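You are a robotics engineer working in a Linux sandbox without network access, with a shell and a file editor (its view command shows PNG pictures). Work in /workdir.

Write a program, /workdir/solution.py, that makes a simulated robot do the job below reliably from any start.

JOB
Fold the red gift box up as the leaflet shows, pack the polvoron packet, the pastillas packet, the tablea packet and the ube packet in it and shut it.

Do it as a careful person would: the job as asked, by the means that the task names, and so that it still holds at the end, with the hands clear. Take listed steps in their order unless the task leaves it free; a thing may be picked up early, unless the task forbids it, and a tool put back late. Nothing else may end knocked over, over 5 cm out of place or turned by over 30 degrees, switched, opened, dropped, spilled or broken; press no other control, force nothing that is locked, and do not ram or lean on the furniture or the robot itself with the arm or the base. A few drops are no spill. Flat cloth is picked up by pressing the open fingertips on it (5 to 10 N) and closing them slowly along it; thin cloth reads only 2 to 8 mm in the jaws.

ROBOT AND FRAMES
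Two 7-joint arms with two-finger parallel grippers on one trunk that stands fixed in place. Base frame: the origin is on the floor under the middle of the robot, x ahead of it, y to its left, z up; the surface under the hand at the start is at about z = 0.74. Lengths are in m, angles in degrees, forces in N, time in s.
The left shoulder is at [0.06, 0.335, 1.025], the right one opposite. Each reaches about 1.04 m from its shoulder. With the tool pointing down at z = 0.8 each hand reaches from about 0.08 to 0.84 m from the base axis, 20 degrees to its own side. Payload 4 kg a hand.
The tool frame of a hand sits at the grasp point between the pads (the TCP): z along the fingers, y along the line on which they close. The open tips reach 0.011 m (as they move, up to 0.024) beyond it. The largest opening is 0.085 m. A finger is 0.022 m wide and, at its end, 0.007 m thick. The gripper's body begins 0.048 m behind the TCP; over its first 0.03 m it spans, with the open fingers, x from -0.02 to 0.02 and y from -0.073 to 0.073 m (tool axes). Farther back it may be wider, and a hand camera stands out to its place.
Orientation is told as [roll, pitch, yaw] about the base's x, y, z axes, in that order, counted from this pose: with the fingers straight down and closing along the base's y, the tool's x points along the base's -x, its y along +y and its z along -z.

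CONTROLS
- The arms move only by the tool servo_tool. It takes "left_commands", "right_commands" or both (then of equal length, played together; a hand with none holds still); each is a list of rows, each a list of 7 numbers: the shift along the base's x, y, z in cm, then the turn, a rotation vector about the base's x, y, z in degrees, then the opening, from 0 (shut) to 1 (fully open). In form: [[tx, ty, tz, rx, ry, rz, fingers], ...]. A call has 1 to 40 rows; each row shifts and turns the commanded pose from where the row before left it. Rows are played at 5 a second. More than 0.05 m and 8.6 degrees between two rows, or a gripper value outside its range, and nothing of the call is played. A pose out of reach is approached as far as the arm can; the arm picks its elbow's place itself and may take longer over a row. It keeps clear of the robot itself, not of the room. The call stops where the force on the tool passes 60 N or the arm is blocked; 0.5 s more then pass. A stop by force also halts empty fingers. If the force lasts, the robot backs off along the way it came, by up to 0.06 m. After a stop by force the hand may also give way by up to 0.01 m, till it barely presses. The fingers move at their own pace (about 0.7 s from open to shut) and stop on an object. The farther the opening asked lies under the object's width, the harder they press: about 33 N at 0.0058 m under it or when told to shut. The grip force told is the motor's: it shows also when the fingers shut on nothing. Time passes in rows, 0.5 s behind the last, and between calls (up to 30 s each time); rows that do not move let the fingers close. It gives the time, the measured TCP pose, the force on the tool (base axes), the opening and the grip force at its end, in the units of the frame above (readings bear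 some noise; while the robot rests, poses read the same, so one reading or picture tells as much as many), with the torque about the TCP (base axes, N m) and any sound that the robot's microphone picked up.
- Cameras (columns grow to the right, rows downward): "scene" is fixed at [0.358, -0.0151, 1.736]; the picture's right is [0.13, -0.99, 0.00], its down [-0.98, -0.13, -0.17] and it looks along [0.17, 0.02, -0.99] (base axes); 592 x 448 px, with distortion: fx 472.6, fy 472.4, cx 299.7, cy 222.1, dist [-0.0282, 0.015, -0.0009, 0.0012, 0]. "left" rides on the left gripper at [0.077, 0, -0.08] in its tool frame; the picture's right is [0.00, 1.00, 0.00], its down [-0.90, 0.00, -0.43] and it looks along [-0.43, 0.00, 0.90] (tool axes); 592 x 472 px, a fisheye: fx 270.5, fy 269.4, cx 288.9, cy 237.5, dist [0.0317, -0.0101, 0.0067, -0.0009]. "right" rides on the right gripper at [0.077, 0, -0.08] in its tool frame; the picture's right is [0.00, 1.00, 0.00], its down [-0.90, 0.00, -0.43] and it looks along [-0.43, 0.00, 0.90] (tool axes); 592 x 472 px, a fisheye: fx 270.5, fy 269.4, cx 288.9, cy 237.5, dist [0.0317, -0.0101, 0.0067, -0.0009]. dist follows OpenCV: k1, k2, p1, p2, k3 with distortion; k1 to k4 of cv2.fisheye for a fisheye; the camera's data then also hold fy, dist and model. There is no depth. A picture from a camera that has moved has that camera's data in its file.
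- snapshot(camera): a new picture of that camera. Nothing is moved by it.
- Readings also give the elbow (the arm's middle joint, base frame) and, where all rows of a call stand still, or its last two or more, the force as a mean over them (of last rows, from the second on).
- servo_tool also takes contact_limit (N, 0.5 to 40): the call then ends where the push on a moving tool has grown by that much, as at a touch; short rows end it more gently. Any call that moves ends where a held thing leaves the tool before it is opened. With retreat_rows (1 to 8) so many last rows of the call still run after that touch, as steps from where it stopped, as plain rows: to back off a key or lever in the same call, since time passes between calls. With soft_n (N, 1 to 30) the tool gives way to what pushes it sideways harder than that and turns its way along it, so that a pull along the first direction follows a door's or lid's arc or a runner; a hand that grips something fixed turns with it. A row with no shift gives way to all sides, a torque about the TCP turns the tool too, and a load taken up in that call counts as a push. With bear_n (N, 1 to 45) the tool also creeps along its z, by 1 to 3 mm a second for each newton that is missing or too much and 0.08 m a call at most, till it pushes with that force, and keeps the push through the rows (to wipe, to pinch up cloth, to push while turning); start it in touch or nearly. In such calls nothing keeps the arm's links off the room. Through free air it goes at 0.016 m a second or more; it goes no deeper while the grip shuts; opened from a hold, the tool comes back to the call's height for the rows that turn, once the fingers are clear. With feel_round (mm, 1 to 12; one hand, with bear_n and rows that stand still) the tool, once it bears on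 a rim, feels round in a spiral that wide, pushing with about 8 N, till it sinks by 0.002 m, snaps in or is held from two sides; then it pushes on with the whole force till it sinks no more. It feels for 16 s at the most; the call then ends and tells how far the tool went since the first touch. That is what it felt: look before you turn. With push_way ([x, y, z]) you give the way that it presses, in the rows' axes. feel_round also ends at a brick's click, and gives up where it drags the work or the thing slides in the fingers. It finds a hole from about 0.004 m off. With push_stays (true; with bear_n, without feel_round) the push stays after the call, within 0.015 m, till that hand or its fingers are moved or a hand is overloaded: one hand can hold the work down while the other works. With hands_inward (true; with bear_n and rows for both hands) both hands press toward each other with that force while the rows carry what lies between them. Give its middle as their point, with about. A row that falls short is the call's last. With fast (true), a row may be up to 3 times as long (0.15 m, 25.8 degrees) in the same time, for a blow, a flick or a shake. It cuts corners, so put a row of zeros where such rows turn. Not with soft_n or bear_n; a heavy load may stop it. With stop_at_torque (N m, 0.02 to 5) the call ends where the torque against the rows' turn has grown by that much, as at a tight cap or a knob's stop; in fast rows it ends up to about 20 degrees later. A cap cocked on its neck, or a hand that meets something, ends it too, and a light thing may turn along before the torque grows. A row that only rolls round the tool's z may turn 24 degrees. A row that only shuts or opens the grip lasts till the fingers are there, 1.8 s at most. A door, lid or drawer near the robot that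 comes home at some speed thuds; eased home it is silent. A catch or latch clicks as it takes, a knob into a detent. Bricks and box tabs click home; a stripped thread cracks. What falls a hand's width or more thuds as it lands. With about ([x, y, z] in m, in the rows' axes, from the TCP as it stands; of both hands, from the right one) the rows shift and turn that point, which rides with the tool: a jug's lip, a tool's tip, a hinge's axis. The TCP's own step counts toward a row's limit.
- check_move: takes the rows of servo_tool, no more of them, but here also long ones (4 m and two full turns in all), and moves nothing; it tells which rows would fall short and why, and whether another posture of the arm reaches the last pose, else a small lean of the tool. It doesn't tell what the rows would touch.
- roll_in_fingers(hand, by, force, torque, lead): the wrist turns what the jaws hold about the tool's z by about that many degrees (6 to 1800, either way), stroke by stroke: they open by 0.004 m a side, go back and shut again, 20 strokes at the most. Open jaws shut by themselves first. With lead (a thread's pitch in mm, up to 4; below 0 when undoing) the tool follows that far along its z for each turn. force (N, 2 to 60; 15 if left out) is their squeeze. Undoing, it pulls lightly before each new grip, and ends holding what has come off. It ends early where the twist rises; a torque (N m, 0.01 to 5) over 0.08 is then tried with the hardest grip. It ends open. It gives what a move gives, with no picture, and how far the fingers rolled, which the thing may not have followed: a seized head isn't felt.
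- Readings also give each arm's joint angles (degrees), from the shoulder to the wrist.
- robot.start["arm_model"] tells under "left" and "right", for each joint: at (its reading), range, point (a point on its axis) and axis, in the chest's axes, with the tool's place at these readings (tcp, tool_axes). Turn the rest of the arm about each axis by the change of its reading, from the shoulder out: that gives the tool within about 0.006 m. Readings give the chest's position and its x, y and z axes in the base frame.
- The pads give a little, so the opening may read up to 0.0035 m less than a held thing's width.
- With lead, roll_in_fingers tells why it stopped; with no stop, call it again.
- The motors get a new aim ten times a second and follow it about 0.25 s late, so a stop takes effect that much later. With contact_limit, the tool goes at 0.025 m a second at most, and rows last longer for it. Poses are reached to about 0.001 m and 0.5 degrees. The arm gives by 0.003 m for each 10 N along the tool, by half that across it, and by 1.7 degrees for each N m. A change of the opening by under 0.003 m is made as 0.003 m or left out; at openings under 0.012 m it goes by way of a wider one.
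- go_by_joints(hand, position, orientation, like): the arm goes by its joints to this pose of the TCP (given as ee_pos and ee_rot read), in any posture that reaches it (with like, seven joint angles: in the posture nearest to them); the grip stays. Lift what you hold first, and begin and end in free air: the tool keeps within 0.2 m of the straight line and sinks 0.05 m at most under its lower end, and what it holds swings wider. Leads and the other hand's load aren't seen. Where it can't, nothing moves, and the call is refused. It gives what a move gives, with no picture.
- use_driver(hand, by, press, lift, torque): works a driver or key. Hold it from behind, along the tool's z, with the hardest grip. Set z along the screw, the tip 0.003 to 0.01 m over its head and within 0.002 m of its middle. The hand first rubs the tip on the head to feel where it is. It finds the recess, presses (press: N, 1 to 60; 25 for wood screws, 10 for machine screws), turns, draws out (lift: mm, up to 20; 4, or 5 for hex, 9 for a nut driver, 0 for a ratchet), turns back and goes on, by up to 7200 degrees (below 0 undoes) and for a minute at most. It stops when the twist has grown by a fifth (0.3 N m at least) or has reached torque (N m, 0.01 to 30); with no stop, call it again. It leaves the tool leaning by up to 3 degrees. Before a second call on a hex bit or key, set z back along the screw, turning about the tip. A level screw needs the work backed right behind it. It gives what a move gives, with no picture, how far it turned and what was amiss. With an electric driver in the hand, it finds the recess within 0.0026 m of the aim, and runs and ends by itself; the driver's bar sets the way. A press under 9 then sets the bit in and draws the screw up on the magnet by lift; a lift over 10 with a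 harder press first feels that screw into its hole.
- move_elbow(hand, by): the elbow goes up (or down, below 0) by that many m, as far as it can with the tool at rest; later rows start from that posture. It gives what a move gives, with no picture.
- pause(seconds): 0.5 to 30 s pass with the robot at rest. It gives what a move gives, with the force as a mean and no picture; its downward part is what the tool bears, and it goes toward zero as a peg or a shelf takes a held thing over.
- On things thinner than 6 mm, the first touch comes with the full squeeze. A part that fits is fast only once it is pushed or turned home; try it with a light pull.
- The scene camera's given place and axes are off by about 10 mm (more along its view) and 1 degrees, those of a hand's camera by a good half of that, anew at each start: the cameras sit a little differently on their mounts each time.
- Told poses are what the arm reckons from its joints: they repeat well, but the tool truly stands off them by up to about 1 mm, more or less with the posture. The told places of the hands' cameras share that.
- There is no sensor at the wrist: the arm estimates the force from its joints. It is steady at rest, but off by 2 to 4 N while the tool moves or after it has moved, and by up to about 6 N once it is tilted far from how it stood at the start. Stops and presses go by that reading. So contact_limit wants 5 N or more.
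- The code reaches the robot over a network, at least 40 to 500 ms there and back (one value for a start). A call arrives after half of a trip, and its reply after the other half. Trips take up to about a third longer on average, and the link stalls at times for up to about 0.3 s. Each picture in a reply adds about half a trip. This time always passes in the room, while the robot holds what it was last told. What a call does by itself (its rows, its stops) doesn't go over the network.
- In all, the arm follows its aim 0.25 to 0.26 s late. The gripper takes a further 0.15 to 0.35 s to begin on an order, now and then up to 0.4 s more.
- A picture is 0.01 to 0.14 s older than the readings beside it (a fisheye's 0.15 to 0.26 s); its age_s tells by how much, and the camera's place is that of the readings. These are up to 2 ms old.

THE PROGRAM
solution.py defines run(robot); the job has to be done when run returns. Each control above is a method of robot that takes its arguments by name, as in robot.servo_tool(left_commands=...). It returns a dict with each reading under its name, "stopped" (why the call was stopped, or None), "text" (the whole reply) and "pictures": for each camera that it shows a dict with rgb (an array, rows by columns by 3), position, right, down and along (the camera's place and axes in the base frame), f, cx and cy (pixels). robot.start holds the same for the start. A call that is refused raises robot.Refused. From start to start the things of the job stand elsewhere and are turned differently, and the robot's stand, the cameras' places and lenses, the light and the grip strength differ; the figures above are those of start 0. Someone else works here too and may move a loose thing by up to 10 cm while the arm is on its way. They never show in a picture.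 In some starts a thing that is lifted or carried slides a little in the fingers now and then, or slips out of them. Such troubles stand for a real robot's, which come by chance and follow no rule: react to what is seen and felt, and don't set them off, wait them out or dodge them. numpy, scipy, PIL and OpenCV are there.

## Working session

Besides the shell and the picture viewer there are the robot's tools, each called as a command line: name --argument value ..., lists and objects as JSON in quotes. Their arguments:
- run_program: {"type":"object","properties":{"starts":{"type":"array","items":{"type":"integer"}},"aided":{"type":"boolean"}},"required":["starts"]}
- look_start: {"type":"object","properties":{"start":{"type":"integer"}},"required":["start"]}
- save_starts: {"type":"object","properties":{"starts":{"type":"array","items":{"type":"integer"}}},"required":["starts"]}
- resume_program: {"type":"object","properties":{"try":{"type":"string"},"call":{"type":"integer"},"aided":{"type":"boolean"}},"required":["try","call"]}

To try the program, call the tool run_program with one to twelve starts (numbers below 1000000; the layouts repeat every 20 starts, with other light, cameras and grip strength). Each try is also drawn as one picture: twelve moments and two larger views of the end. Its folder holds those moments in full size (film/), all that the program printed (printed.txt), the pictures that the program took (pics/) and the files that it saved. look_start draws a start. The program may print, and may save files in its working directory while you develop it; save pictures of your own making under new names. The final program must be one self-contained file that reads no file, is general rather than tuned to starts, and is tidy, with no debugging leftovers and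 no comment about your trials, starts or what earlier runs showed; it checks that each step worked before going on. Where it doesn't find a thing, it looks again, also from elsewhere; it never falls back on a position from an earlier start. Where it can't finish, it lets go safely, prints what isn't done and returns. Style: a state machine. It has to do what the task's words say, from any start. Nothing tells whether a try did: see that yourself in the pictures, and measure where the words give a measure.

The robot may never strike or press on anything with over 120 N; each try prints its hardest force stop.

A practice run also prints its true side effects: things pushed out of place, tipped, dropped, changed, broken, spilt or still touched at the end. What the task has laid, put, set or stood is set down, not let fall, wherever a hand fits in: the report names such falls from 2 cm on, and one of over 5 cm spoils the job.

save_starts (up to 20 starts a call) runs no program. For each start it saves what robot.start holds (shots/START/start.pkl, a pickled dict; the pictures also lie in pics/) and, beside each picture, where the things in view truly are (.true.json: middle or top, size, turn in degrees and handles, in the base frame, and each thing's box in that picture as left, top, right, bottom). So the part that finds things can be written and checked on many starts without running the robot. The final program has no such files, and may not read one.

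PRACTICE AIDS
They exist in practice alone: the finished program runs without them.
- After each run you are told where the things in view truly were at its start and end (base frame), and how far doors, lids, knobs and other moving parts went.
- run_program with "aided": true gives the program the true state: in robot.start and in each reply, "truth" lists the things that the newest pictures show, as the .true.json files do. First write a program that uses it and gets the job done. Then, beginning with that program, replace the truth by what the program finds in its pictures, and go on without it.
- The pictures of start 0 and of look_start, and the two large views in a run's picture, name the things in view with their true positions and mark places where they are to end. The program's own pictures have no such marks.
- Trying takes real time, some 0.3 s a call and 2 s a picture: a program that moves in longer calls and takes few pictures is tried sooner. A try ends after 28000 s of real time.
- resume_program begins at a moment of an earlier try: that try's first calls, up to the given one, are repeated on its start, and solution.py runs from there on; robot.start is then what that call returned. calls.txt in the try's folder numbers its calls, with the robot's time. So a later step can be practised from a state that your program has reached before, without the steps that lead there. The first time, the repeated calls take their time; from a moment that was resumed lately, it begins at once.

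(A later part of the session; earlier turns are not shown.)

View /workdir/dev/scenes0.png

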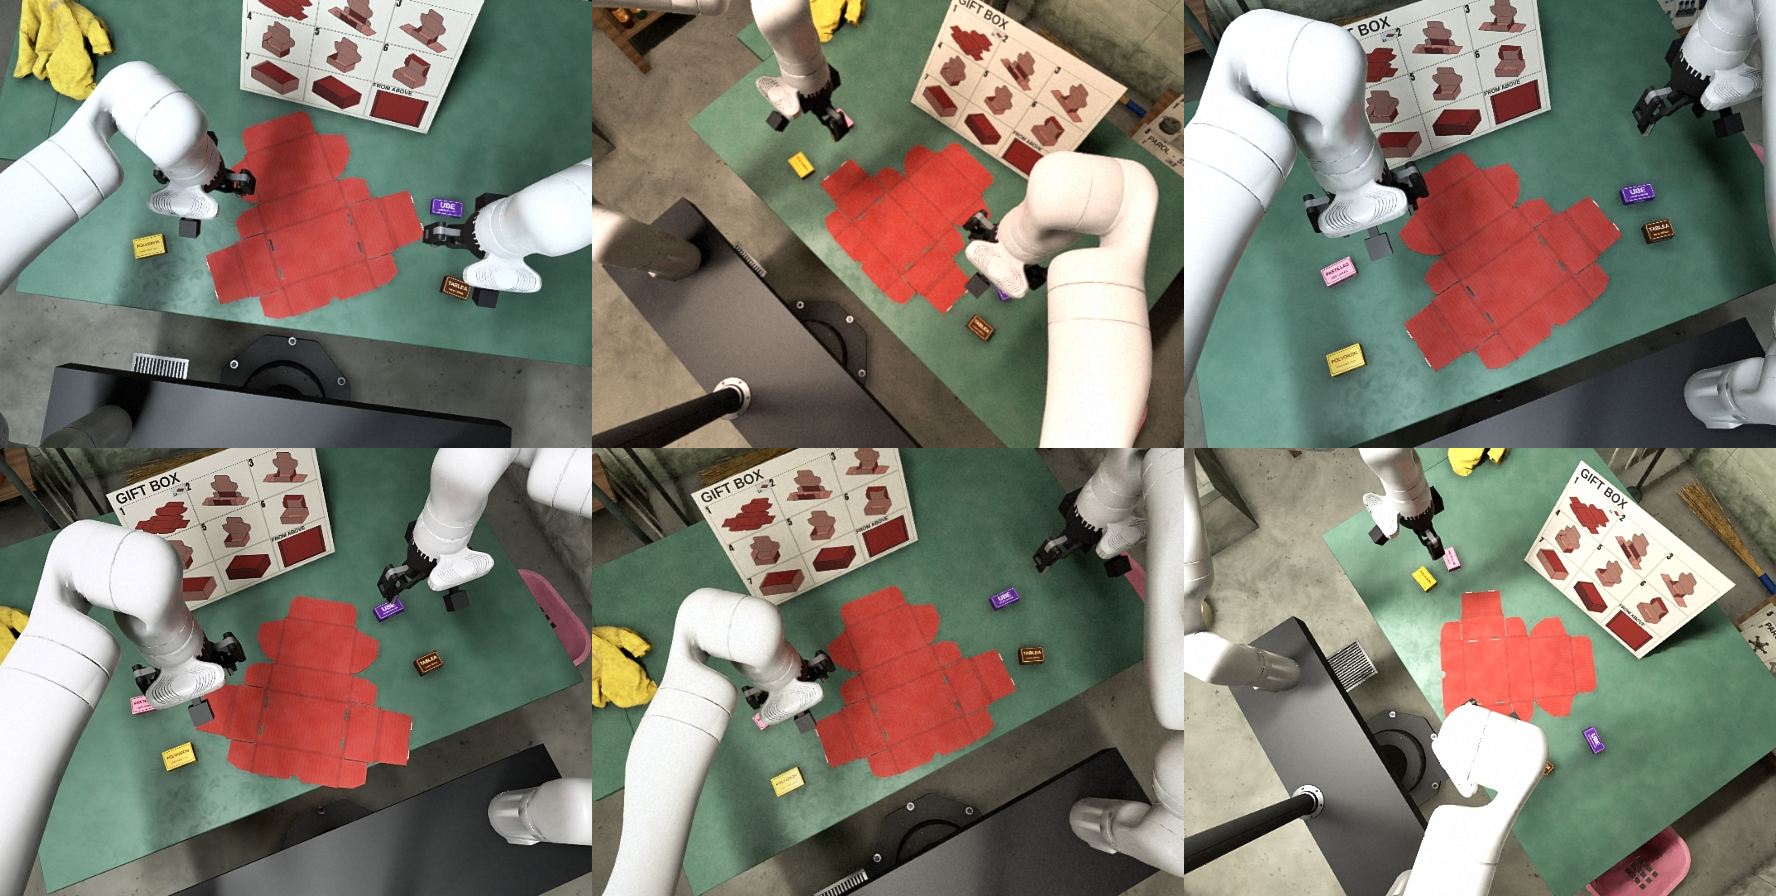

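View /workdir/dev/scenes6.png

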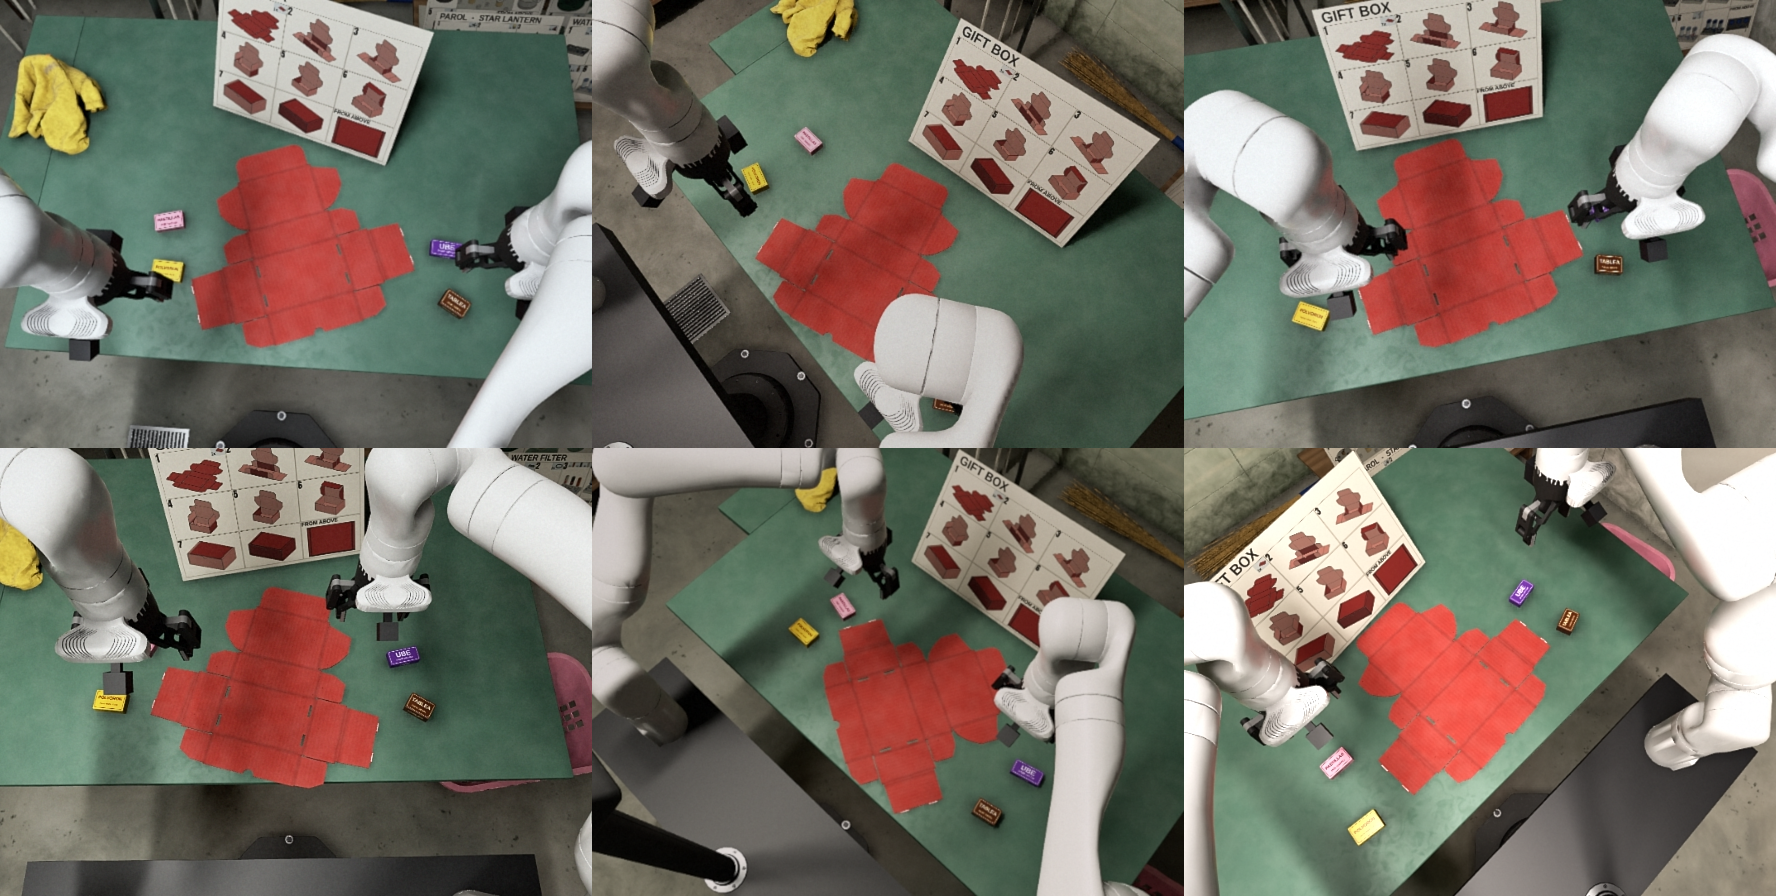

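```bash
cd /workdir; python3 - <<'E'
import json, numpy as np, collections
acc=collections.defaultdict(list)
for i in range(20):
    T={}
    for c in ['scene','left','right']:
        for t in json.load(open(f'/workdir/shots/{i}/pics/000_{c}.true.json'))['things']:
            T[t['name']]=t
    b=T['red gift box']
    c=np.array(b['centre'])
    # refine yaw using left/right inner wall
    yaw=np.radians(b['yaw'])
    ex=np.array([np.cos(yaw),np.sin(yaw),0]); ey=np.array([-np.sin(yaw),np.cos(yaw),0])
    R=np.array([ex,ey,[0,0,1]])
    for n,t in T.items():
        if 'pivot' in t:
            acc[n].append(np.r_[R@(np.array(t['centre'])-c),R@(np.array(t['pivot'])-c),R@np.array(t['axis'])/1000,(R@(np.array(t['handles'][0])-c)) if 'handles' in t else [np.nan]*3,np.array(t['shut_open'])/1000, t['now']/1000])
        if 'top' in t: acc[n].append(np.r_[R@(np.array(t['top'])-c)])
np.set_printoptions(precision=1,suppress=True,linewidth=200)
for n in sorted(acc): print(n[13:].ljust(18),len(acc[n]),np.mean(acc[n],0)*1000)
E
```

```text
back wall          12 [-0.2 90.6  0.  -0.1 59.   0.   1.   0.   0.   nan  nan  nan 90.   0.   0. ]
front wall         5 [ -0.2 -90.4   0.   -0.1 -58.9   0.   -1.    0.    0.    nan   nan   nan  90.    0.    0. ]
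inside             20 [-0.1  4.   2. ]
left back ear      16 [-116.1   89.2    0.   -89.9   91.3    0.    -0.     1.     0.  -137.1   85.3    0.    90.     0.     0. ]
left front ear     11 [-116.2  -89.5    0.   -90.   -91.2    0.    -0.     1.     0.  -136.9  -85.3    0.    90.     0.     0. ]
left inner wall    18 [-194.3   -0.1    0.  -163.    -0.1    0.    -0.     1.     0.  -217.5   -0.3    0.    90.     0.     0. ]
left lid wing      11 [-105.   180.3    0.   -81.8  177.9    0.     0.     1.     0.  -127.6  192.5    0.    90.     0.     0. ]
left outer wall    17 [-125.    -0.1    0.   -93.3   -0.1    0.    -0.     1.     0.     nan    nan    nan   90.     0.     0. ]
left wall top      19 [-159.9   -0.1    0.  -156.3   -0.2    0.    -0.     1.     0.     nan    nan    nan   90.     0.     0. ]
lid                8 [ -0.3 179.5   0.   -0.  121.9   0.    1.    0.    0.    nan   nan   nan  90.    0.    0. ]
right back ear     13 [115.9  89.4   0.   89.8  91.5   0.    0.   -1.    0.  136.6  85.6   0.   90.    0.    0. ]
right front ear    11 [116.3 -89.1   0.   90.  -91.2   0.    0.   -1.    0.  136.9 -85.4   0.   90.    0.    0. ]
right inner wall   16 [194.2   0.3   0.  163.2   0.4   0.    0.   -1.    0.  217.3   0.4   0.   90.    0.    0. ]
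right lid wing     8 [104.9 180.3   0.   81.5 178.    0.    0.   -1.    0.  127.4 192.4   0.   90.    0.    0. ]
right outer wall   13 [124.9   0.3   0.   93.3   0.4   0.    0.   -1.    0.    nan   nan   nan  90.    0.    0. ]
right wall top     16 [159.7   0.3   0.  156.1   0.5   0.    0.   -1.    0.    nan   nan   nan  90.    0.    0. ]
tuck flap          6 [ -0.3 264.5   0.    0.  236.6   0.    1.    0.    0.   -0.3 285.    0.   90.    0.    0. ]
```

View /workdir/dev/scenes12.png

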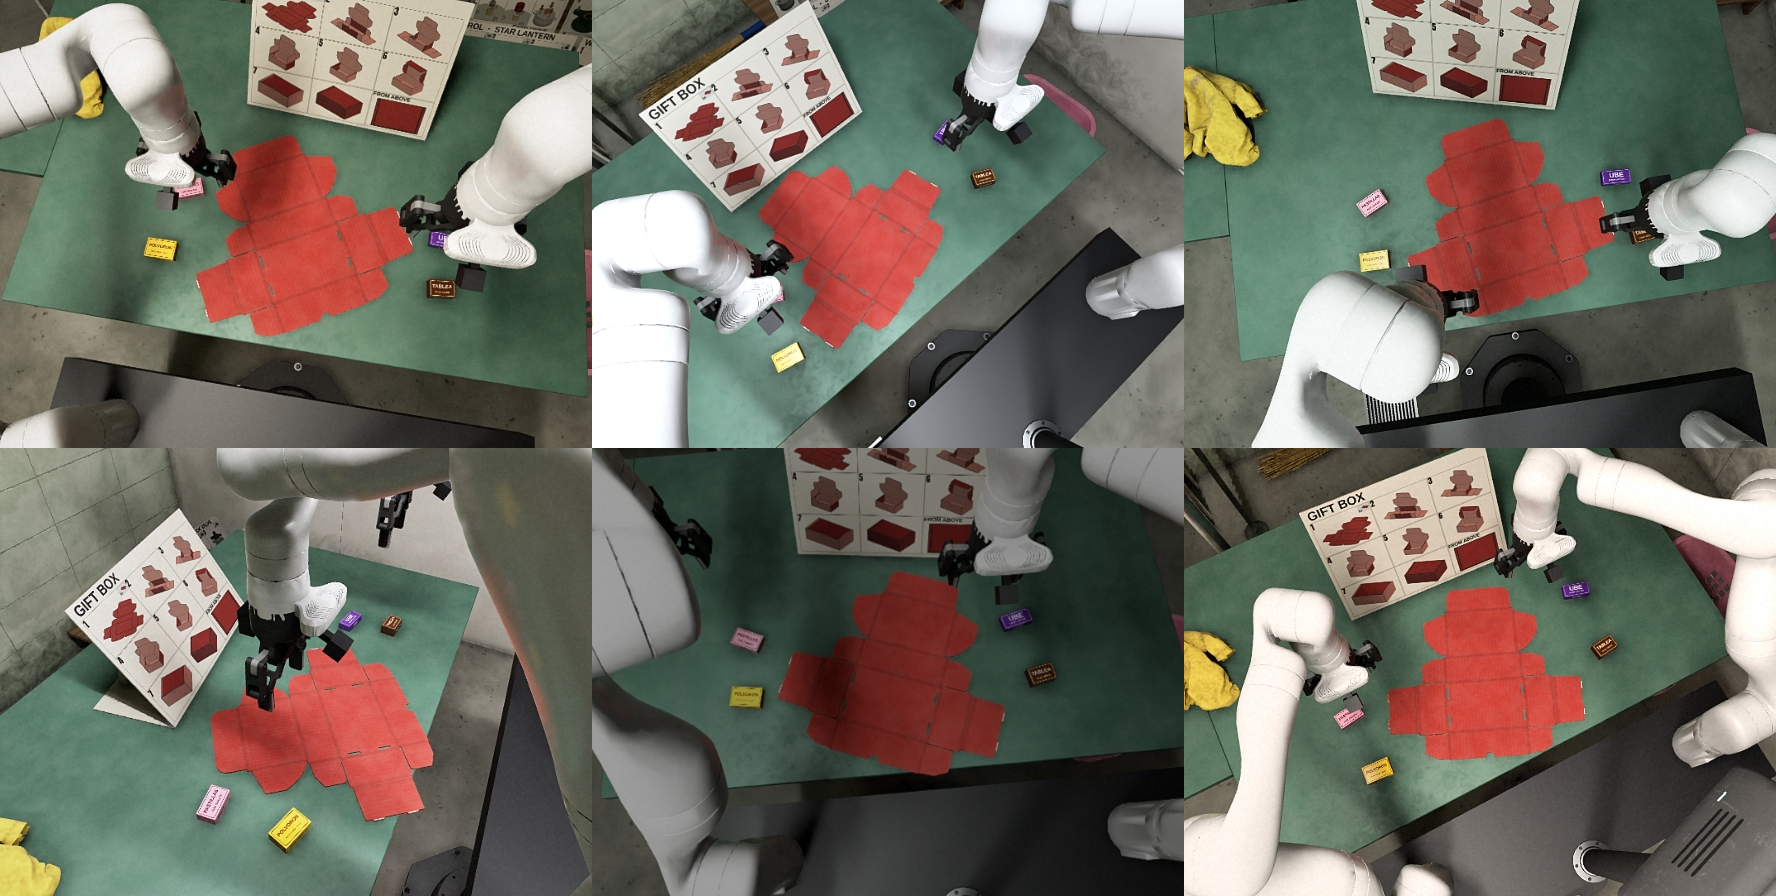

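```bash
cd /workdir; cat > dev/lib0.py <<'E'
import numpy as np, cv2, pickle
from scipy.spatial.transform import Rotation as Rot

R0 = np.diag([-1.0, 1.0, -1.0])
def unit(v):
    v = np.asarray(v, float); return v / np.linalg.norm(v)
def rpy_to_R(rpy): return Rot.from_euler('xyz', rpy, degrees=True).as_matrix() @ R0
def R_to_rpy(R): return Rot.from_matrix(R @ R0).as_euler('xyz', degrees=True)
def rot(axis, deg): return Rot.from_rotvec(unit(axis) * np.radians(deg)).as_matrix()

class Arms:
    def __init__(s, robot):
        s.robot = robot; s.last = robot.start
        s.pose = {}; s.grip = {}
        for h in ('left', 'right'):
            s.sync(h); s.grip[h] = min(1, robot.start[h + '_grip_width'] / 0.085)
    def meas(s, h): return np.array(s.last[h + '_ee_pos'], float), rpy_to_R(s.last[h + '_ee_rot'])
    def sync(s, h): s.pose[h] = s.meas(h)
    def rows(s, h, way, step=0.04, turn=8.0):
        p, R = s.pose[h]; g = s.grip[h]; out = []
        for (p1, R1, g1) in way:
            p1 = p if p1 is None else np.asarray(p1, float); R1 = R if R1 is None else R1; g = g if g1 is None else g1
            rv = Rot.from_matrix(R1 @ R.T).as_rotvec(degrees=True)
            n = int(max(1, np.ceil(np.linalg.norm(p1 - p) / step), np.ceil(np.linalg.norm(rv) / turn)))
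            out += [[*((p1 - p) * 100 / n), *(rv / n), g]] * n
            p, R = p1, R1
        return out, (p, R), g
    def go(s, left=None, right=None, step=0.04, turn=8.0, **kw):
        rows = {}
        for h, w in (('left', left), ('right', right)):
            if w is not None:
                rows[h], s.pose[h], s.grip[h] = s.rows(h, w, step, turn)
        n = max(len(r) for r in rows.values())
        for h in rows: rows[h] += [[0] * 6 + [s.grip[h]]] * (n - len(rows[h]))
        for i in range(0, n, 40):
            s.last = s.robot.servo_tool(**{h + '_commands': [[float(x) for x in r] for r in rows[h][i:i + 40]] for h in rows}, **kw)
            if s.last['stopped']:
                print('STOPPED', s.last['stopped'])
                for h in rows: s.sync(h)
                break
        for h in rows:
            p, R = s.meas(h)
            print('  ', h, 't %.1f' % s.last['time_s'], 'pos', np.round(p, 4), 'err mm', np.round((p - s.pose[h][0]) * 1000, 1), 'deg %.1f' % np.degrees(Rot.from_matrix(R @ s.pose[h][1].T).magnitude()), 'F', s.last[h + '_wrist_force'], 'w', s.last[h + '_grip_width'])
        return s.last
E
cat > dev/e1.py <<'E'
def run(robot):
    A = Arms(robot)
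    print(robot.start['truth'])
    r = A.go(left=[([0.45, 0.4, 1.0], None, None)], right=[([0.70, -0.12, 1.0], rpy_to_R([0, -30, 0]), 1)])
    print(r['text']); print(r.keys()); print(r.get('pictures', {}).keys())
    r = robot.snapshot(camera='right'); print(r['text']); print(r.keys())
    for p in ([0.76, -0.02, 0.93], [0.76, -0.2, 0.93], [0.82, -0.02, 1.02], [0.82, -0.2, 1.02]):
        A.go(right=[(p, None, None)])
        robot.snapshot(camera='right')
    A.go(right=[([0.55, -0.05, 0.95], rpy_to_R([0, 25, 0]), None)])
    robot.snapshot(camera='right')
    A.go(right=[([0.50, -0.12, 0.85], rpy_to_R([0, 25, 0]), None)])
    robot.snapshot(camera='right')
    A.go(right=[([0.50, -0.35, 1.0], rpy_to_R([0, 0, 0]), 0)])
    robot.snapshot(camera='scene')
    robot.snapshot(camera='right')
E
cat dev/lib0.py dev/e1.py > solution.py
```

```text
(no output)
```

run_program --starts '[0]' --aided true

```text
start 0: the program ran to its end; ended at 21 s after 17 calls; force stops 0; side effects: none; picture: runs/002_start0/film.png
truly, at the start (base frame, m): red gift box middle [0.475, -0.033, 0.741], turned -65.0 degrees; polvoron packet middle [0.429, 0.309, 0.751], turned -70.0 degrees; red gift box inside top [0.478, -0.031, 0.743], turned -65.0 degrees; pastillas packet middle [0.553, 0.264, 0.75], turned -67.0 degrees; tablea packet middle [0.425, -0.326, 0.752], turned -103.0 degrees; ube packet middle [0.588, -0.296, 0.749], turned -91.0 degrees; red gift box left back ear middle [0.505, 0.11, 0.741], turned to 0.0 degrees (shut 90.0, open 0.0); red gift box left lid wing middle [0.592, 0.14, 0.741], turned to 0.0 degrees (shut 90.0, open 0.0); red gift box left wall top middle [0.406, 0.112, 0.741], turned to 0.0 degrees (shut 90.0, open 0.0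); red gift box left outer wall middle [0.421, 0.08, 0.741], turned to -0.0 degrees (shut 90.0, open 0.0); red gift box right front ear middle [0.444, -0.176, 0.741], turned to -0.0 degrees (shut 90.0, open 0.0); red gift box right inner wall middle [0.558, -0.208, 0.741], turned to 0.0 degrees (shut 90.0, open 0.0); red gift box left inner wall middle [0.391, 0.143, 0.741], turned to 0.0 degrees (shut 90.0, open 0.0); red gift box right wall top middle [0.543, -0.177, 0.741], turned to 0.0 degrees (shut 90.0, open 0.0); red gift box back wall middle [0.557, 0.006, 0.741], turned to -0.0 degrees (shut 90.0, open 0.0); red gift box right outer wall middle [0.528, -0.146, 0.741], turned to -0.0 degrees (shut 90.0, open 0.0)
truly, at the end (base frame, m): red gift box middle [0.475, -0.033, 0.741], turned -65.0 degrees; polvoron packet middle [0.429, 0.309, 0.751], turned -70.0 degrees; red gift box inside top [0.478, -0.031, 0.743], turned -65.0 degrees; pastillas packet middle [0.553, 0.264, 0.75], turned -67.0 degrees; tablea packet middle [0.425, -0.326, 0.752], turned -103.0 degrees; ube packet middle [0.588, -0.296, 0.749], turned -91.0 degrees; red gift box right inner wall middle [0.558, -0.208, 0.741], turned to 0.0 degrees (shut 90.0, open 0.0); red gift box right wall top middle [0.543, -0.177, 0.741], turned to 0.0 degrees (shut 90.0, open 0.0); red gift box right front ear middle [0.444, -0.176, 0.741], turned to -0.0 degrees (shut 90.0, open 0.0); red gift box right outer wall middle [0.528, -0.146, 0.741], turned to -0.0 degrees (shut 90.0, open 0.0); red gift box left inner wall middle [0.391, 0.143, 0.741], turned to 0.0 degrees (shut 90.0, open 0.0); red gift box right back ear middle [0.605, -0.099, 0.741], turned to 0.0 degrees (shut 90.0, open 0.0);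 red gift box left wall top middle [0.406, 0.112, 0.741], turned to 0.0 degrees (shut 90.0, open 0.0); red gift box left back ear middle [0.505, 0.11, 0.741], turned to 0.0 degrees (shut 90.0, open 0.0); red gift box left lid wing middle [0.592, 0.14, 0.741], turned to 0.0 degrees (shut 90.0, open 0.0); red gift box front wall middle [0.393, -0.072, 0.741], turned to 0.0 degrees (shut 90.0, open 0.0)
truly, parts that move: red gift box left back ear turns from 90 (shut) to 0 (open) degrees: 0 at the start, 0 to 0 on the way, 0 at the end; red gift box left lid wing turns from 90 (shut) to 0 (open) degrees: 0 at the start, 0 to 0 on the way, 0 at the end; red gift box left wall top turns from 90 (shut) to 0 (open) degrees: 0 at the start, 0 to 0 on the way, 0 at the end; red gift box left outer wall turns from 90 (shut) to 0 (open) degrees: -0 at the start, -0 to -0 on the way, -0 at the end; red gift box right front ear turns from 90 (shut) to 0 (open) degrees: -0 at the start, -0 to -0 on the way, -0 at the end; red gift box right inner wall turns from 90 (shut) to 0 (open) degrees: 0 at the start, 0 to 0 on the way, 0 at the end; red gift box left inner wall turns from 90 (shut) to 0 (open) degrees: 0 at the start, 0 to 0 on the way, 0 at the end; red gift box right wall top turns from 90 (shut) to 0 (open) degrees: 0 at the start, 0 to 0 on the way, 0 at the end
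ight outer wall', 'centre': [0.528, -0.146, 0.741], 'moves': 'turns', 'axis': [-0.9, -0.43, 0.0], 'pivot': [0.515, -0.117, 0.741], 'now': -0.0, 'shut_open': [90.0, 0.0]}]
   left t 2.9 pos [0.4504 0.3997 0.9997] err mm [ 0.4 -0.3 -0.3] deg 0.0 F [0.2, 1.7, 2.1] w 0.0851
   right t 2.9 pos [ 0.6996 -0.1209  1.0007] err mm [-0.4 -0.9  0.7] deg 0.2 F [-2.3, 1.8, 0.5] w 0.0851
time_s: 2.9
left_ee_pos: [0.4504, 0.3997, 0.9997]
left_ee_rot: [0.0, 0.0, 0.0]
left_wrist_force: [0.2, 1.7, 2.1]
left_moment: [-0.34, 0.03, -0.09]
left_grip_width: 0.0851
left_gripper_force: 0.0
left_joint angles: [-42.8, 20.1, -44.0, 97.1, 14.9, 68.8, 175.2]
left_elbow: [0.158, 0.4311, 1.422]
right_ee_pos: [0.6996, -0.1209, 1.0007]
right_ee_rot: [-0.2, -30.1, 0.0]
right_wrist_force: [-2.3, 1.8, 0.5]
right_moment: [-0.14, -0.27, -0.12]
right_grip_width: 0.0851
right_gripper_force: 0.1
right_joint angles: [2.5, 39.1, -38.8, 75.3, 49.1, 53.3, 126.9]
right_elbow: [0.3221, -0.3249, 1.3541]
left joints allow a turn about the tool's z of: [50.0, -360.0]
right joints allow a turn about the tool's z of: [360.0, -50.0]
chest position: [0.0002, 0.0001, 1.0249]
chest axes: [[1.0, 0.0, 0.0], [0.0, 1.0, 0.0], [0.0, 0.0, 1.0]]
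dict_keys(['stopped', 'text', 'time_s', 'left_ee_pos', 'left_ee_rot', 'left_wrist_force', 'left_moment', 'left_grip_width', 'left_gripper_force', 'left_joint angles', 'left_elbow', 'right_ee_pos', 'right_ee_rot', 'right_wrist_force', 'right_moment', 'right_grip_width', 'right_gripper_force', 'right_joint angles', 'right_elbow', "left joints allow a turn about the tool's z of", "right joints allow a turn about the tool's z of", 'chest position', 'chest axes', 'truth', 'pictures'])
dict_keys([])
taken
dict_keys(['stopped', 'text', 'taken', 'truth', 'pictures'])
   right t 5.5 pos [ 0.7598 -0.021   0.9312] err mm [-0.2 -1.   1.2] deg 0.1 F [-1.1, 1.5, 0.1] w 0.0851
   right t 8.3 pos [ 0.76   -0.1993  0.93  ] err mm [0.  0.7 0. ] deg 0.1 F [-1.7, 2.1, 1.8] w 0.0851
   right t 10.7 pos [ 0.8196 -0.0189  1.0198] err mm [-0.4  1.1 -0.2] deg 0.3 F [-0.9, 1.1, 1.2] w 0.0851
   right t 13.0 pos [ 0.8194 -0.1995  1.021 ] err mm [-0.6  0.5  1. ] deg 0.1 F [-1.4, 1.6, 0.7] w 0.0851
   right t 15.8 pos [ 0.5496 -0.0488  0.9501] err mm [-0.4  1.2  0.1] deg 0.1 F [0.8, 0.7, 0.8] w 0.0851
   right t 17.9 pos [ 0.4998 -0.119   0.8503] err mm [-0.2  1.   0.3] deg 0.1 F [0.3, 0.5, -0.2] w 0.0851
   right t 20.5 pos [ 0.4996 -0.3492  1.0001] err mm [-0.4  0.8  0.1] deg 0.4 F [-0.6, 2.0, 0.7] w 0.0
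```

```bash
cd /workdir; ls runs/002_start0 runs/002_start0/*/; cat runs/002_start0/calls.txt | cut -c1-200; python3 -c "
import cv2, numpy as np,glob
fs=sorted(glob.glob('runs/002_start0/pics/*right.png'))
print(fs)
ims=[cv2.rotate(cv2.imread(f),cv2.ROTATE_180) for f in fs[-8:]]
cv2.imwrite('dev/a.png',np.vstack([np.hstack(ims[1:3]),np.hstack(ims[3:5])]))
cv2.imwrite('dev/b.png',np.hstack(ims[5:8]))
"
```

```text
runs/002_start0:
calls.txt
film
film.png
pics
printed.txt
solution.py

runs/002_start0/film/:
00_0s.png
01_0s.png
02_5s.png
03_5s.png
04_11s.png
05_11s.png
06_16s.png
07_16s.png
08_21s.png
09_21s.png
10_21s.png
11_21s.png

runs/002_start0/pics/:
000_left.json
000_left.png
000_right.json
000_right.png
000_scene.json
000_scene.png
002_right.json
002_right.png
005_right.json
005_right.png
007_right.json
007_right.png
010_right.json
010_right.png
012_right.json
012_right.png
015_right.json
015_right.png
017_right.json
017_right.png
019_scene.json
019_scene.png
020_right.json
020_right.png
1 2.9 s servo_tool
2 3.1 s snapshot
3 5.5 s servo_tool
4 5.7 s snapshot
5 8.3 s servo_tool
6 8.5 s snapshot
7 10.7 s servo_tool
8 11.0 s snapshot
9 13.0 s servo_tool
10 13.3 s snapshot
11 15.8 s servo_tool
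12 16.1 s snapshot
13 17.9 s servo_tool
14 18.1 s snapshot
15 20.5 s servo_tool
16 20.7 s snapshot
17 21.0 s snapshot
['runs/002_start0/pics/000_right.png', 'runs/002_start0/pics/002_right.png', 'runs/002_start0/pics/005_right.png', 'runs/002_start0/pics/007_right.png', 'runs/002_start0/pics/010_right.png', 'runs/002_start0/pics/012_right.png', 'runs/002_start0/pics/015_right.png', 'runs/002_start0/pics/017_right.png', 'runs/002_start0/pics/020_right.png']
```

View /workdir/dev/a.png

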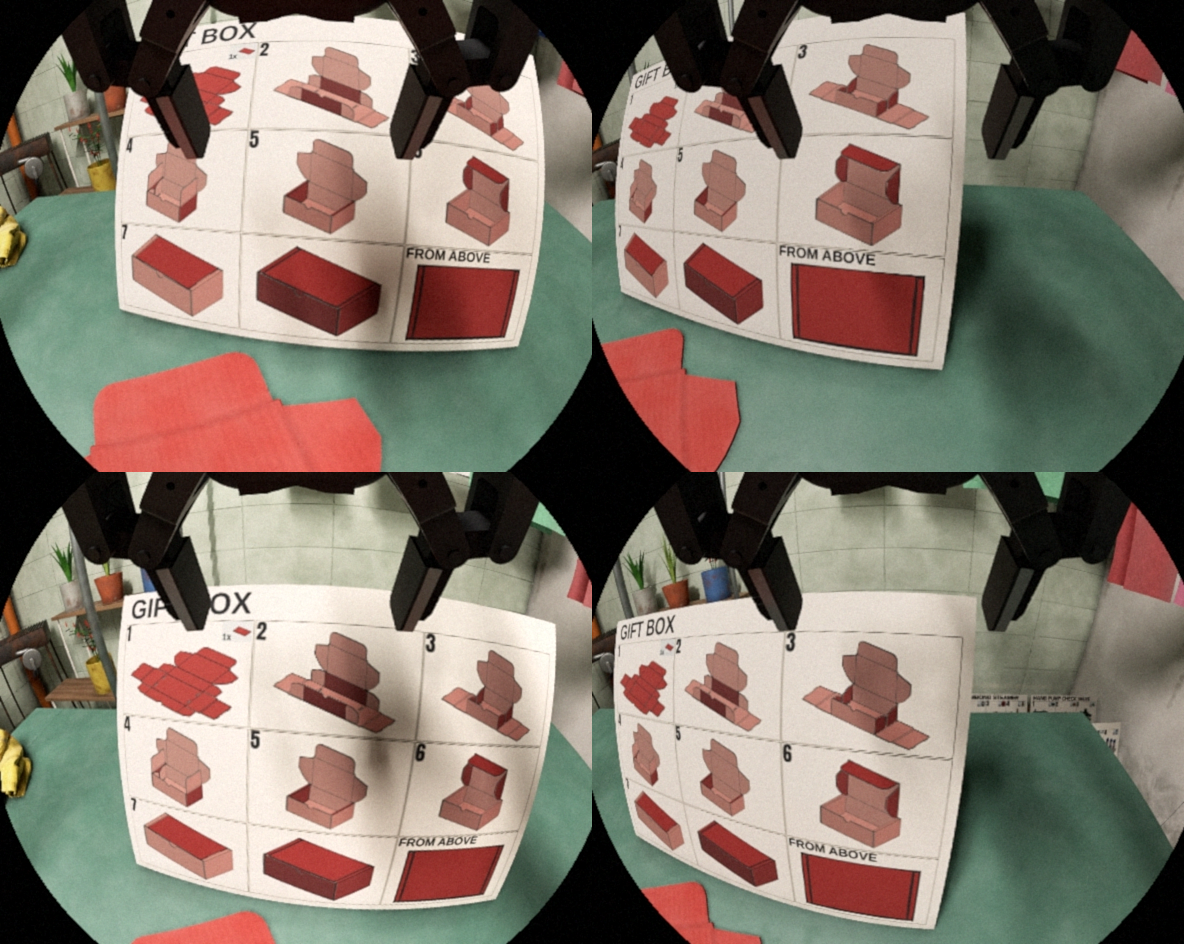

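View /workdir/dev/b.png

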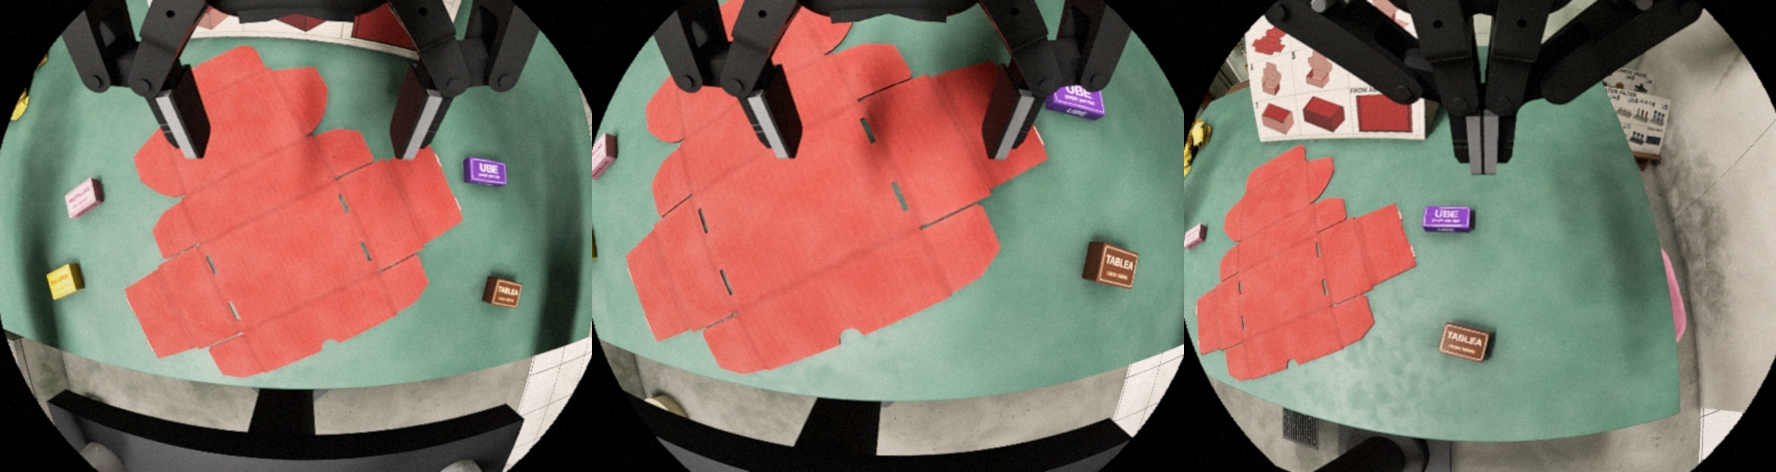

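```bash
cd /workdir; cat > dev/cam.py <<'E'
import numpy as np, cv2, json
def load(path):
    c=json.load(open(path[:-4]+'.json')); c['rgb']=cv2.imread(path)[:,:,::-1].copy(); return c
def project(c,P):
    P=np.asarray(P,float); d=P.reshape(-1,3)-np.array(c['position'])
    x,y,z=d@np.array(c['right']),d@np.array(c['down']),d@np.array(c['along'])
    k=c['dist']
    if c['model']=='fisheye':
        r=np.hypot(x,y)+1e-12; t=np.arctan2(r,z); t2=t*t
        td=t*(1+t2*(k[0]+t2*(k[1]+t2*(k[2]+t2*k[3]))))
        u,v=x/r*td,y/r*td
    else:
        x,y=x/z,y/z; r2=x*x+y*y; s=1+r2*(k[0]+r2*(k[1]+r2*k[4]))
        u=x*s+2*k[2]*x*y+k[3]*(r2+2*x*x); v=y*s+k[2]*(r2+2*y*y)+2*k[3]*x*y
    return np.stack([c['cx']+c['f']*u,c['cy']+c['fy']*v],-1).reshape(P.shape[:-1]+(2,))
def ortho(c,origin,ex,ey,xr,yr,res):
    xs=np.arange(xr[0],xr[1],res); ys=np.arange(yr[1],yr[0],-res)
    X,Y=np.meshgrid(xs,ys)
    P=np.array(origin)+X[...,None]*np.array(ex)+Y[...,None]*np.array(ey)
    uv=project(c,P).astype(np.float32)
    return cv2.remap(c['rgb'],uv[...,0],uv[...,1],cv2.INTER_CUBIC)
E
python3 - <<'E'
import sys; sys.path.insert(0,'dev')
from cam import *
c=load('runs/002_start0/pics/015_right.png')
yaw=np.radians(-64.7); ex=[np.cos(yaw),np.sin(yaw),0]; ey=[-np.sin(yaw),np.cos(yaw),0]
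im=ortho(c,[0.475,-0.033,0.743],ex,ey,(-.25,.25),(-.15,.32),0.0004)[:,:,::-1].copy()
for x in range(-250,251,50):
    cv2.line(im,(int((x+250)/.4),0),(int((x+250)/.4),2000),(255,255,0),1); cv2.putText(im,str(x),(int((x+250)/.4)+2,12),0,.45,(255,255,255))
for y in range(-150,321,50):
    cv2.line(im,(0,int((320-y)/.4)),(2000,int((320-y)/.4)),(255,255,0),1); cv2.putText(im,str(y),(2,int((320-y)/.4)-2),0,.45,(255,255,255))
cv2.imwrite('dev/a.png',im)
a=cv2.rotate(cv2.imread('runs/002_start0/pics/005_right.png'),cv2.ROTATE_180); b=cv2.rotate(cv2.imread('runs/002_start0/pics/007_right.png'),cv2.ROTATE_180)
cr=[a[35:145,270:400],b[35:145,210:340],a[130:240,110:240],a[130:240,255:385],b[140:250,200:330],a[225:335,110:240]]
cr=[cv2.resize(x,None,fx=4,fy=4,interpolation=cv2.INTER_CUBIC) for x in cr]
cv2.imwrite('dev/b.png',np.vstack([np.hstack(cr[:3]),np.hstack(cr[3:])]))
E
```

```text
(no output)
```

View /workdir/dev/a.png

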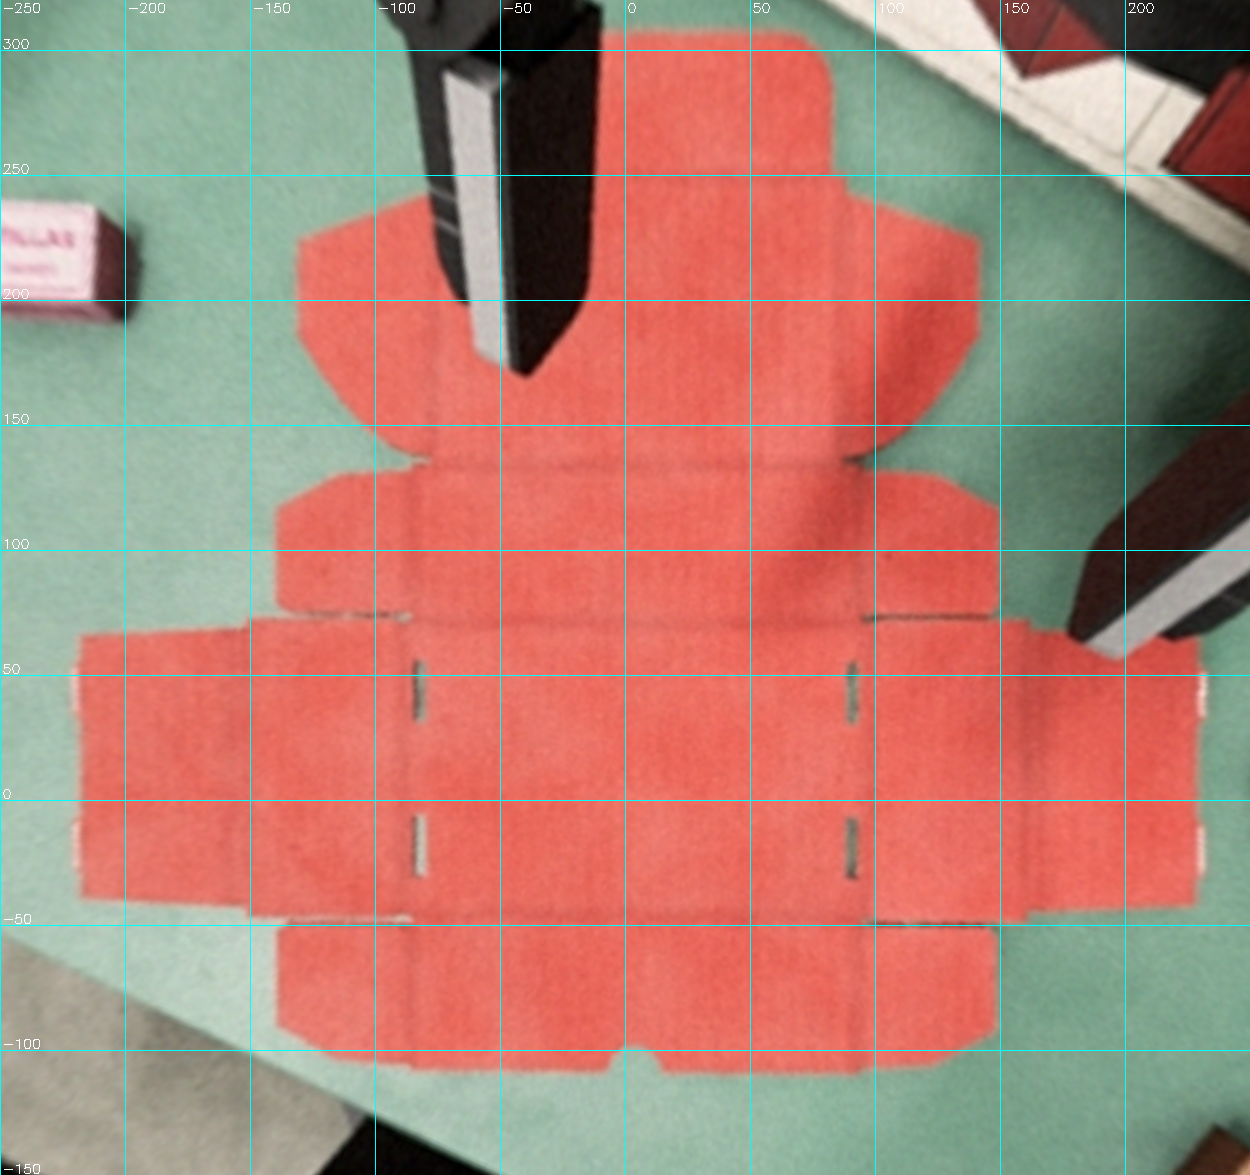

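View /workdir/dev/b.png

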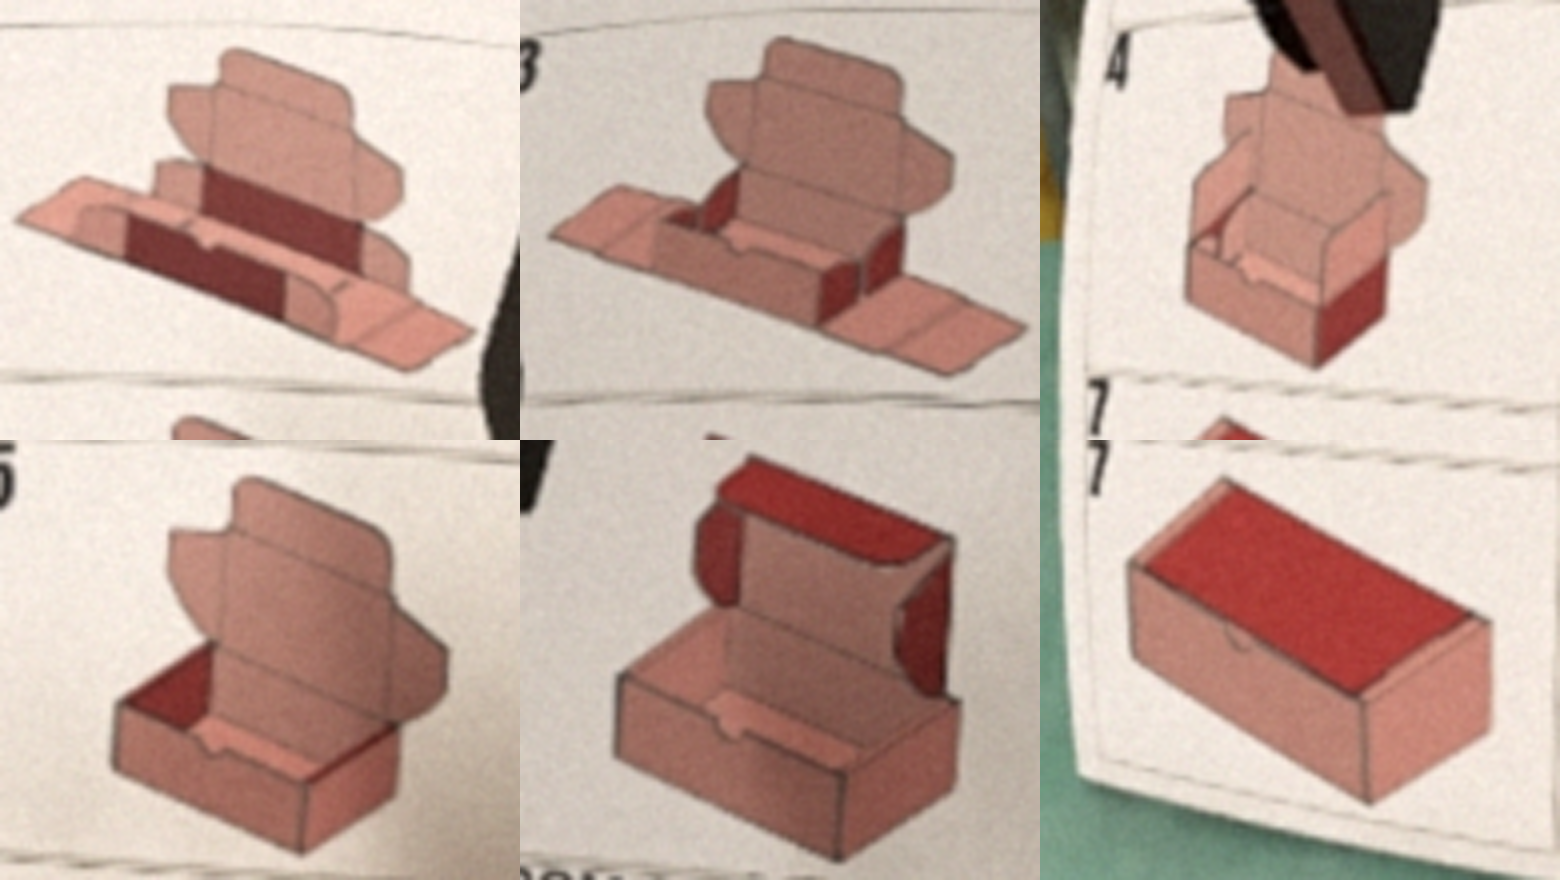

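```bash
cd /workdir; cat >> dev/lib0.py <<'E'

TIP = 0.024
class Box:
    def __init__(s, truth):
        T = {t['name'][13:]: t for t in truth if t['name'].startswith('red')}
        b = T['']; s.c = np.array([*b['centre'][:2], 0.74]); yaw = np.radians(b['yaw'])
        flat = {'left inner wall': (-163.1, 0), 'right inner wall': (163.1, 0), 'left wall top': (-156.2, 0), 'right wall top': (156.2, 0), 'lid': (0, 121.9), 'tuck flap': (0, 236.6),
                'left outer wall': (-93.2, 0), 'right outer wall': (93.2, 0), 'back wall': (0, 59), 'front wall': (0, -59)}
        a, w = [(0, 0)], [s.c[:2]]
        for n, q in flat.items():
            if n in T and T[n]['pivot'][2] < 0.743: a.append(np.array(q) / 1000); w.append(T[n]['pivot'][:2])
        a = np.array(a) @ [1, 1j]; w = np.array(w) @ [1, 1j]
        if len(a) > 2:
            yaw = np.angle(np.sum((w - w.mean()) * np.conj(a - a.mean()))); c = w.mean() - a.mean() * np.exp(1j * yaw); s.c[:2] = c.real, c.imag
        s.R = rot([0, 0, 1], np.degrees(yaw)); s.yaw = np.degrees(yaw)
        print('box', s.c, s.yaw)
    def P(s, u, v, w): return s.c + s.R @ np.array([u, v, w]) / 1000
    def ori(s, z, x):
        z = unit(z); x = np.asarray(x, float); x = unit(x - z * (x @ z))
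        return s.R @ np.array([x, np.cross(z, x), z]).T
    def at(s, p, R, g=0, off=(0, 0, 24)):
        return (s.P(*p) - R @ np.array(off) / 1000, R, g)
def show(r, tag=''):
    out = []
    for t in r['truth']:
        n = t['name']
        if n == 'red gift box': out.insert(0, 'box %s %s tilt %s' % (t['centre'], t['yaw'], t['tilt']))
        elif 'now' in t: out.append('%s %.0f' % (''.join(w[0] for w in n[13:].split()).upper(), t['now']))
    print(tag, '|', ', '.join(out), '|', [l for l in r['text'].split('\n') if 'sound' in l or 'heard' in l])
def lean(deg, du, dv):
    d = unit([du, dv, 0]); return -np.sin(np.radians(deg)) * d + np.cos(np.radians(deg)) * np.array([0, 0, -1.0])
E
cat > dev/e2.py <<'E'
def run(robot):
    A = Arms(robot); B = Box(robot.start['truth'])
    RL = B.ori(lean(25, -1, 0.3), [0, -1, 0]); RR = B.ori(lean(0, 1, 0), [0, -1, 0])
    A.go(left=[B.at((-60, 20, 60), RL)], right=[B.at((70, -135, 60), RR)])
    robot.snapshot(camera='scene')
    A.go(left=[B.at((-60, 20, 12), RL)], right=[B.at((70, -135, 10), RR)])
    r = A.go(right=[B.at((70, -135, -5), RR)], contact_limit=5); print(r['text'])
    r = robot.pause(seconds=1); print(r['right_ee_pos'], r['right_wrist_force'])
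    A.go(right=[B.at((70, -135, 5), RR)])
    for z in (2, 1, 0, -1, -2, 1):
        A.go(right=[B.at((70, -135, z), RR)])
    for z in (8, 6, 4, 2, 1):
        A.go(left=[B.at((-60, 20, z), RL)])
    for v in (-133, -132, -131, -130, -129):
        show(A.go(right=[B.at((70, v, 1), RR)]))
    for a in (3, 6, 10, 20, 30):
        show(A.go(right=[B.at((70, -59 - 11 - 59 * np.cos(np.radians(a)), 1 + 60 * np.sin(np.radians(a))), RR)]))
    show(robot.snapshot(camera='scene'))
    show(robot.snapshot(camera='left'))
    show(robot.snapshot(camera='right'))
E
cat dev/lib0.py dev/e2.py > solution.py
```

```text
(no output)
```

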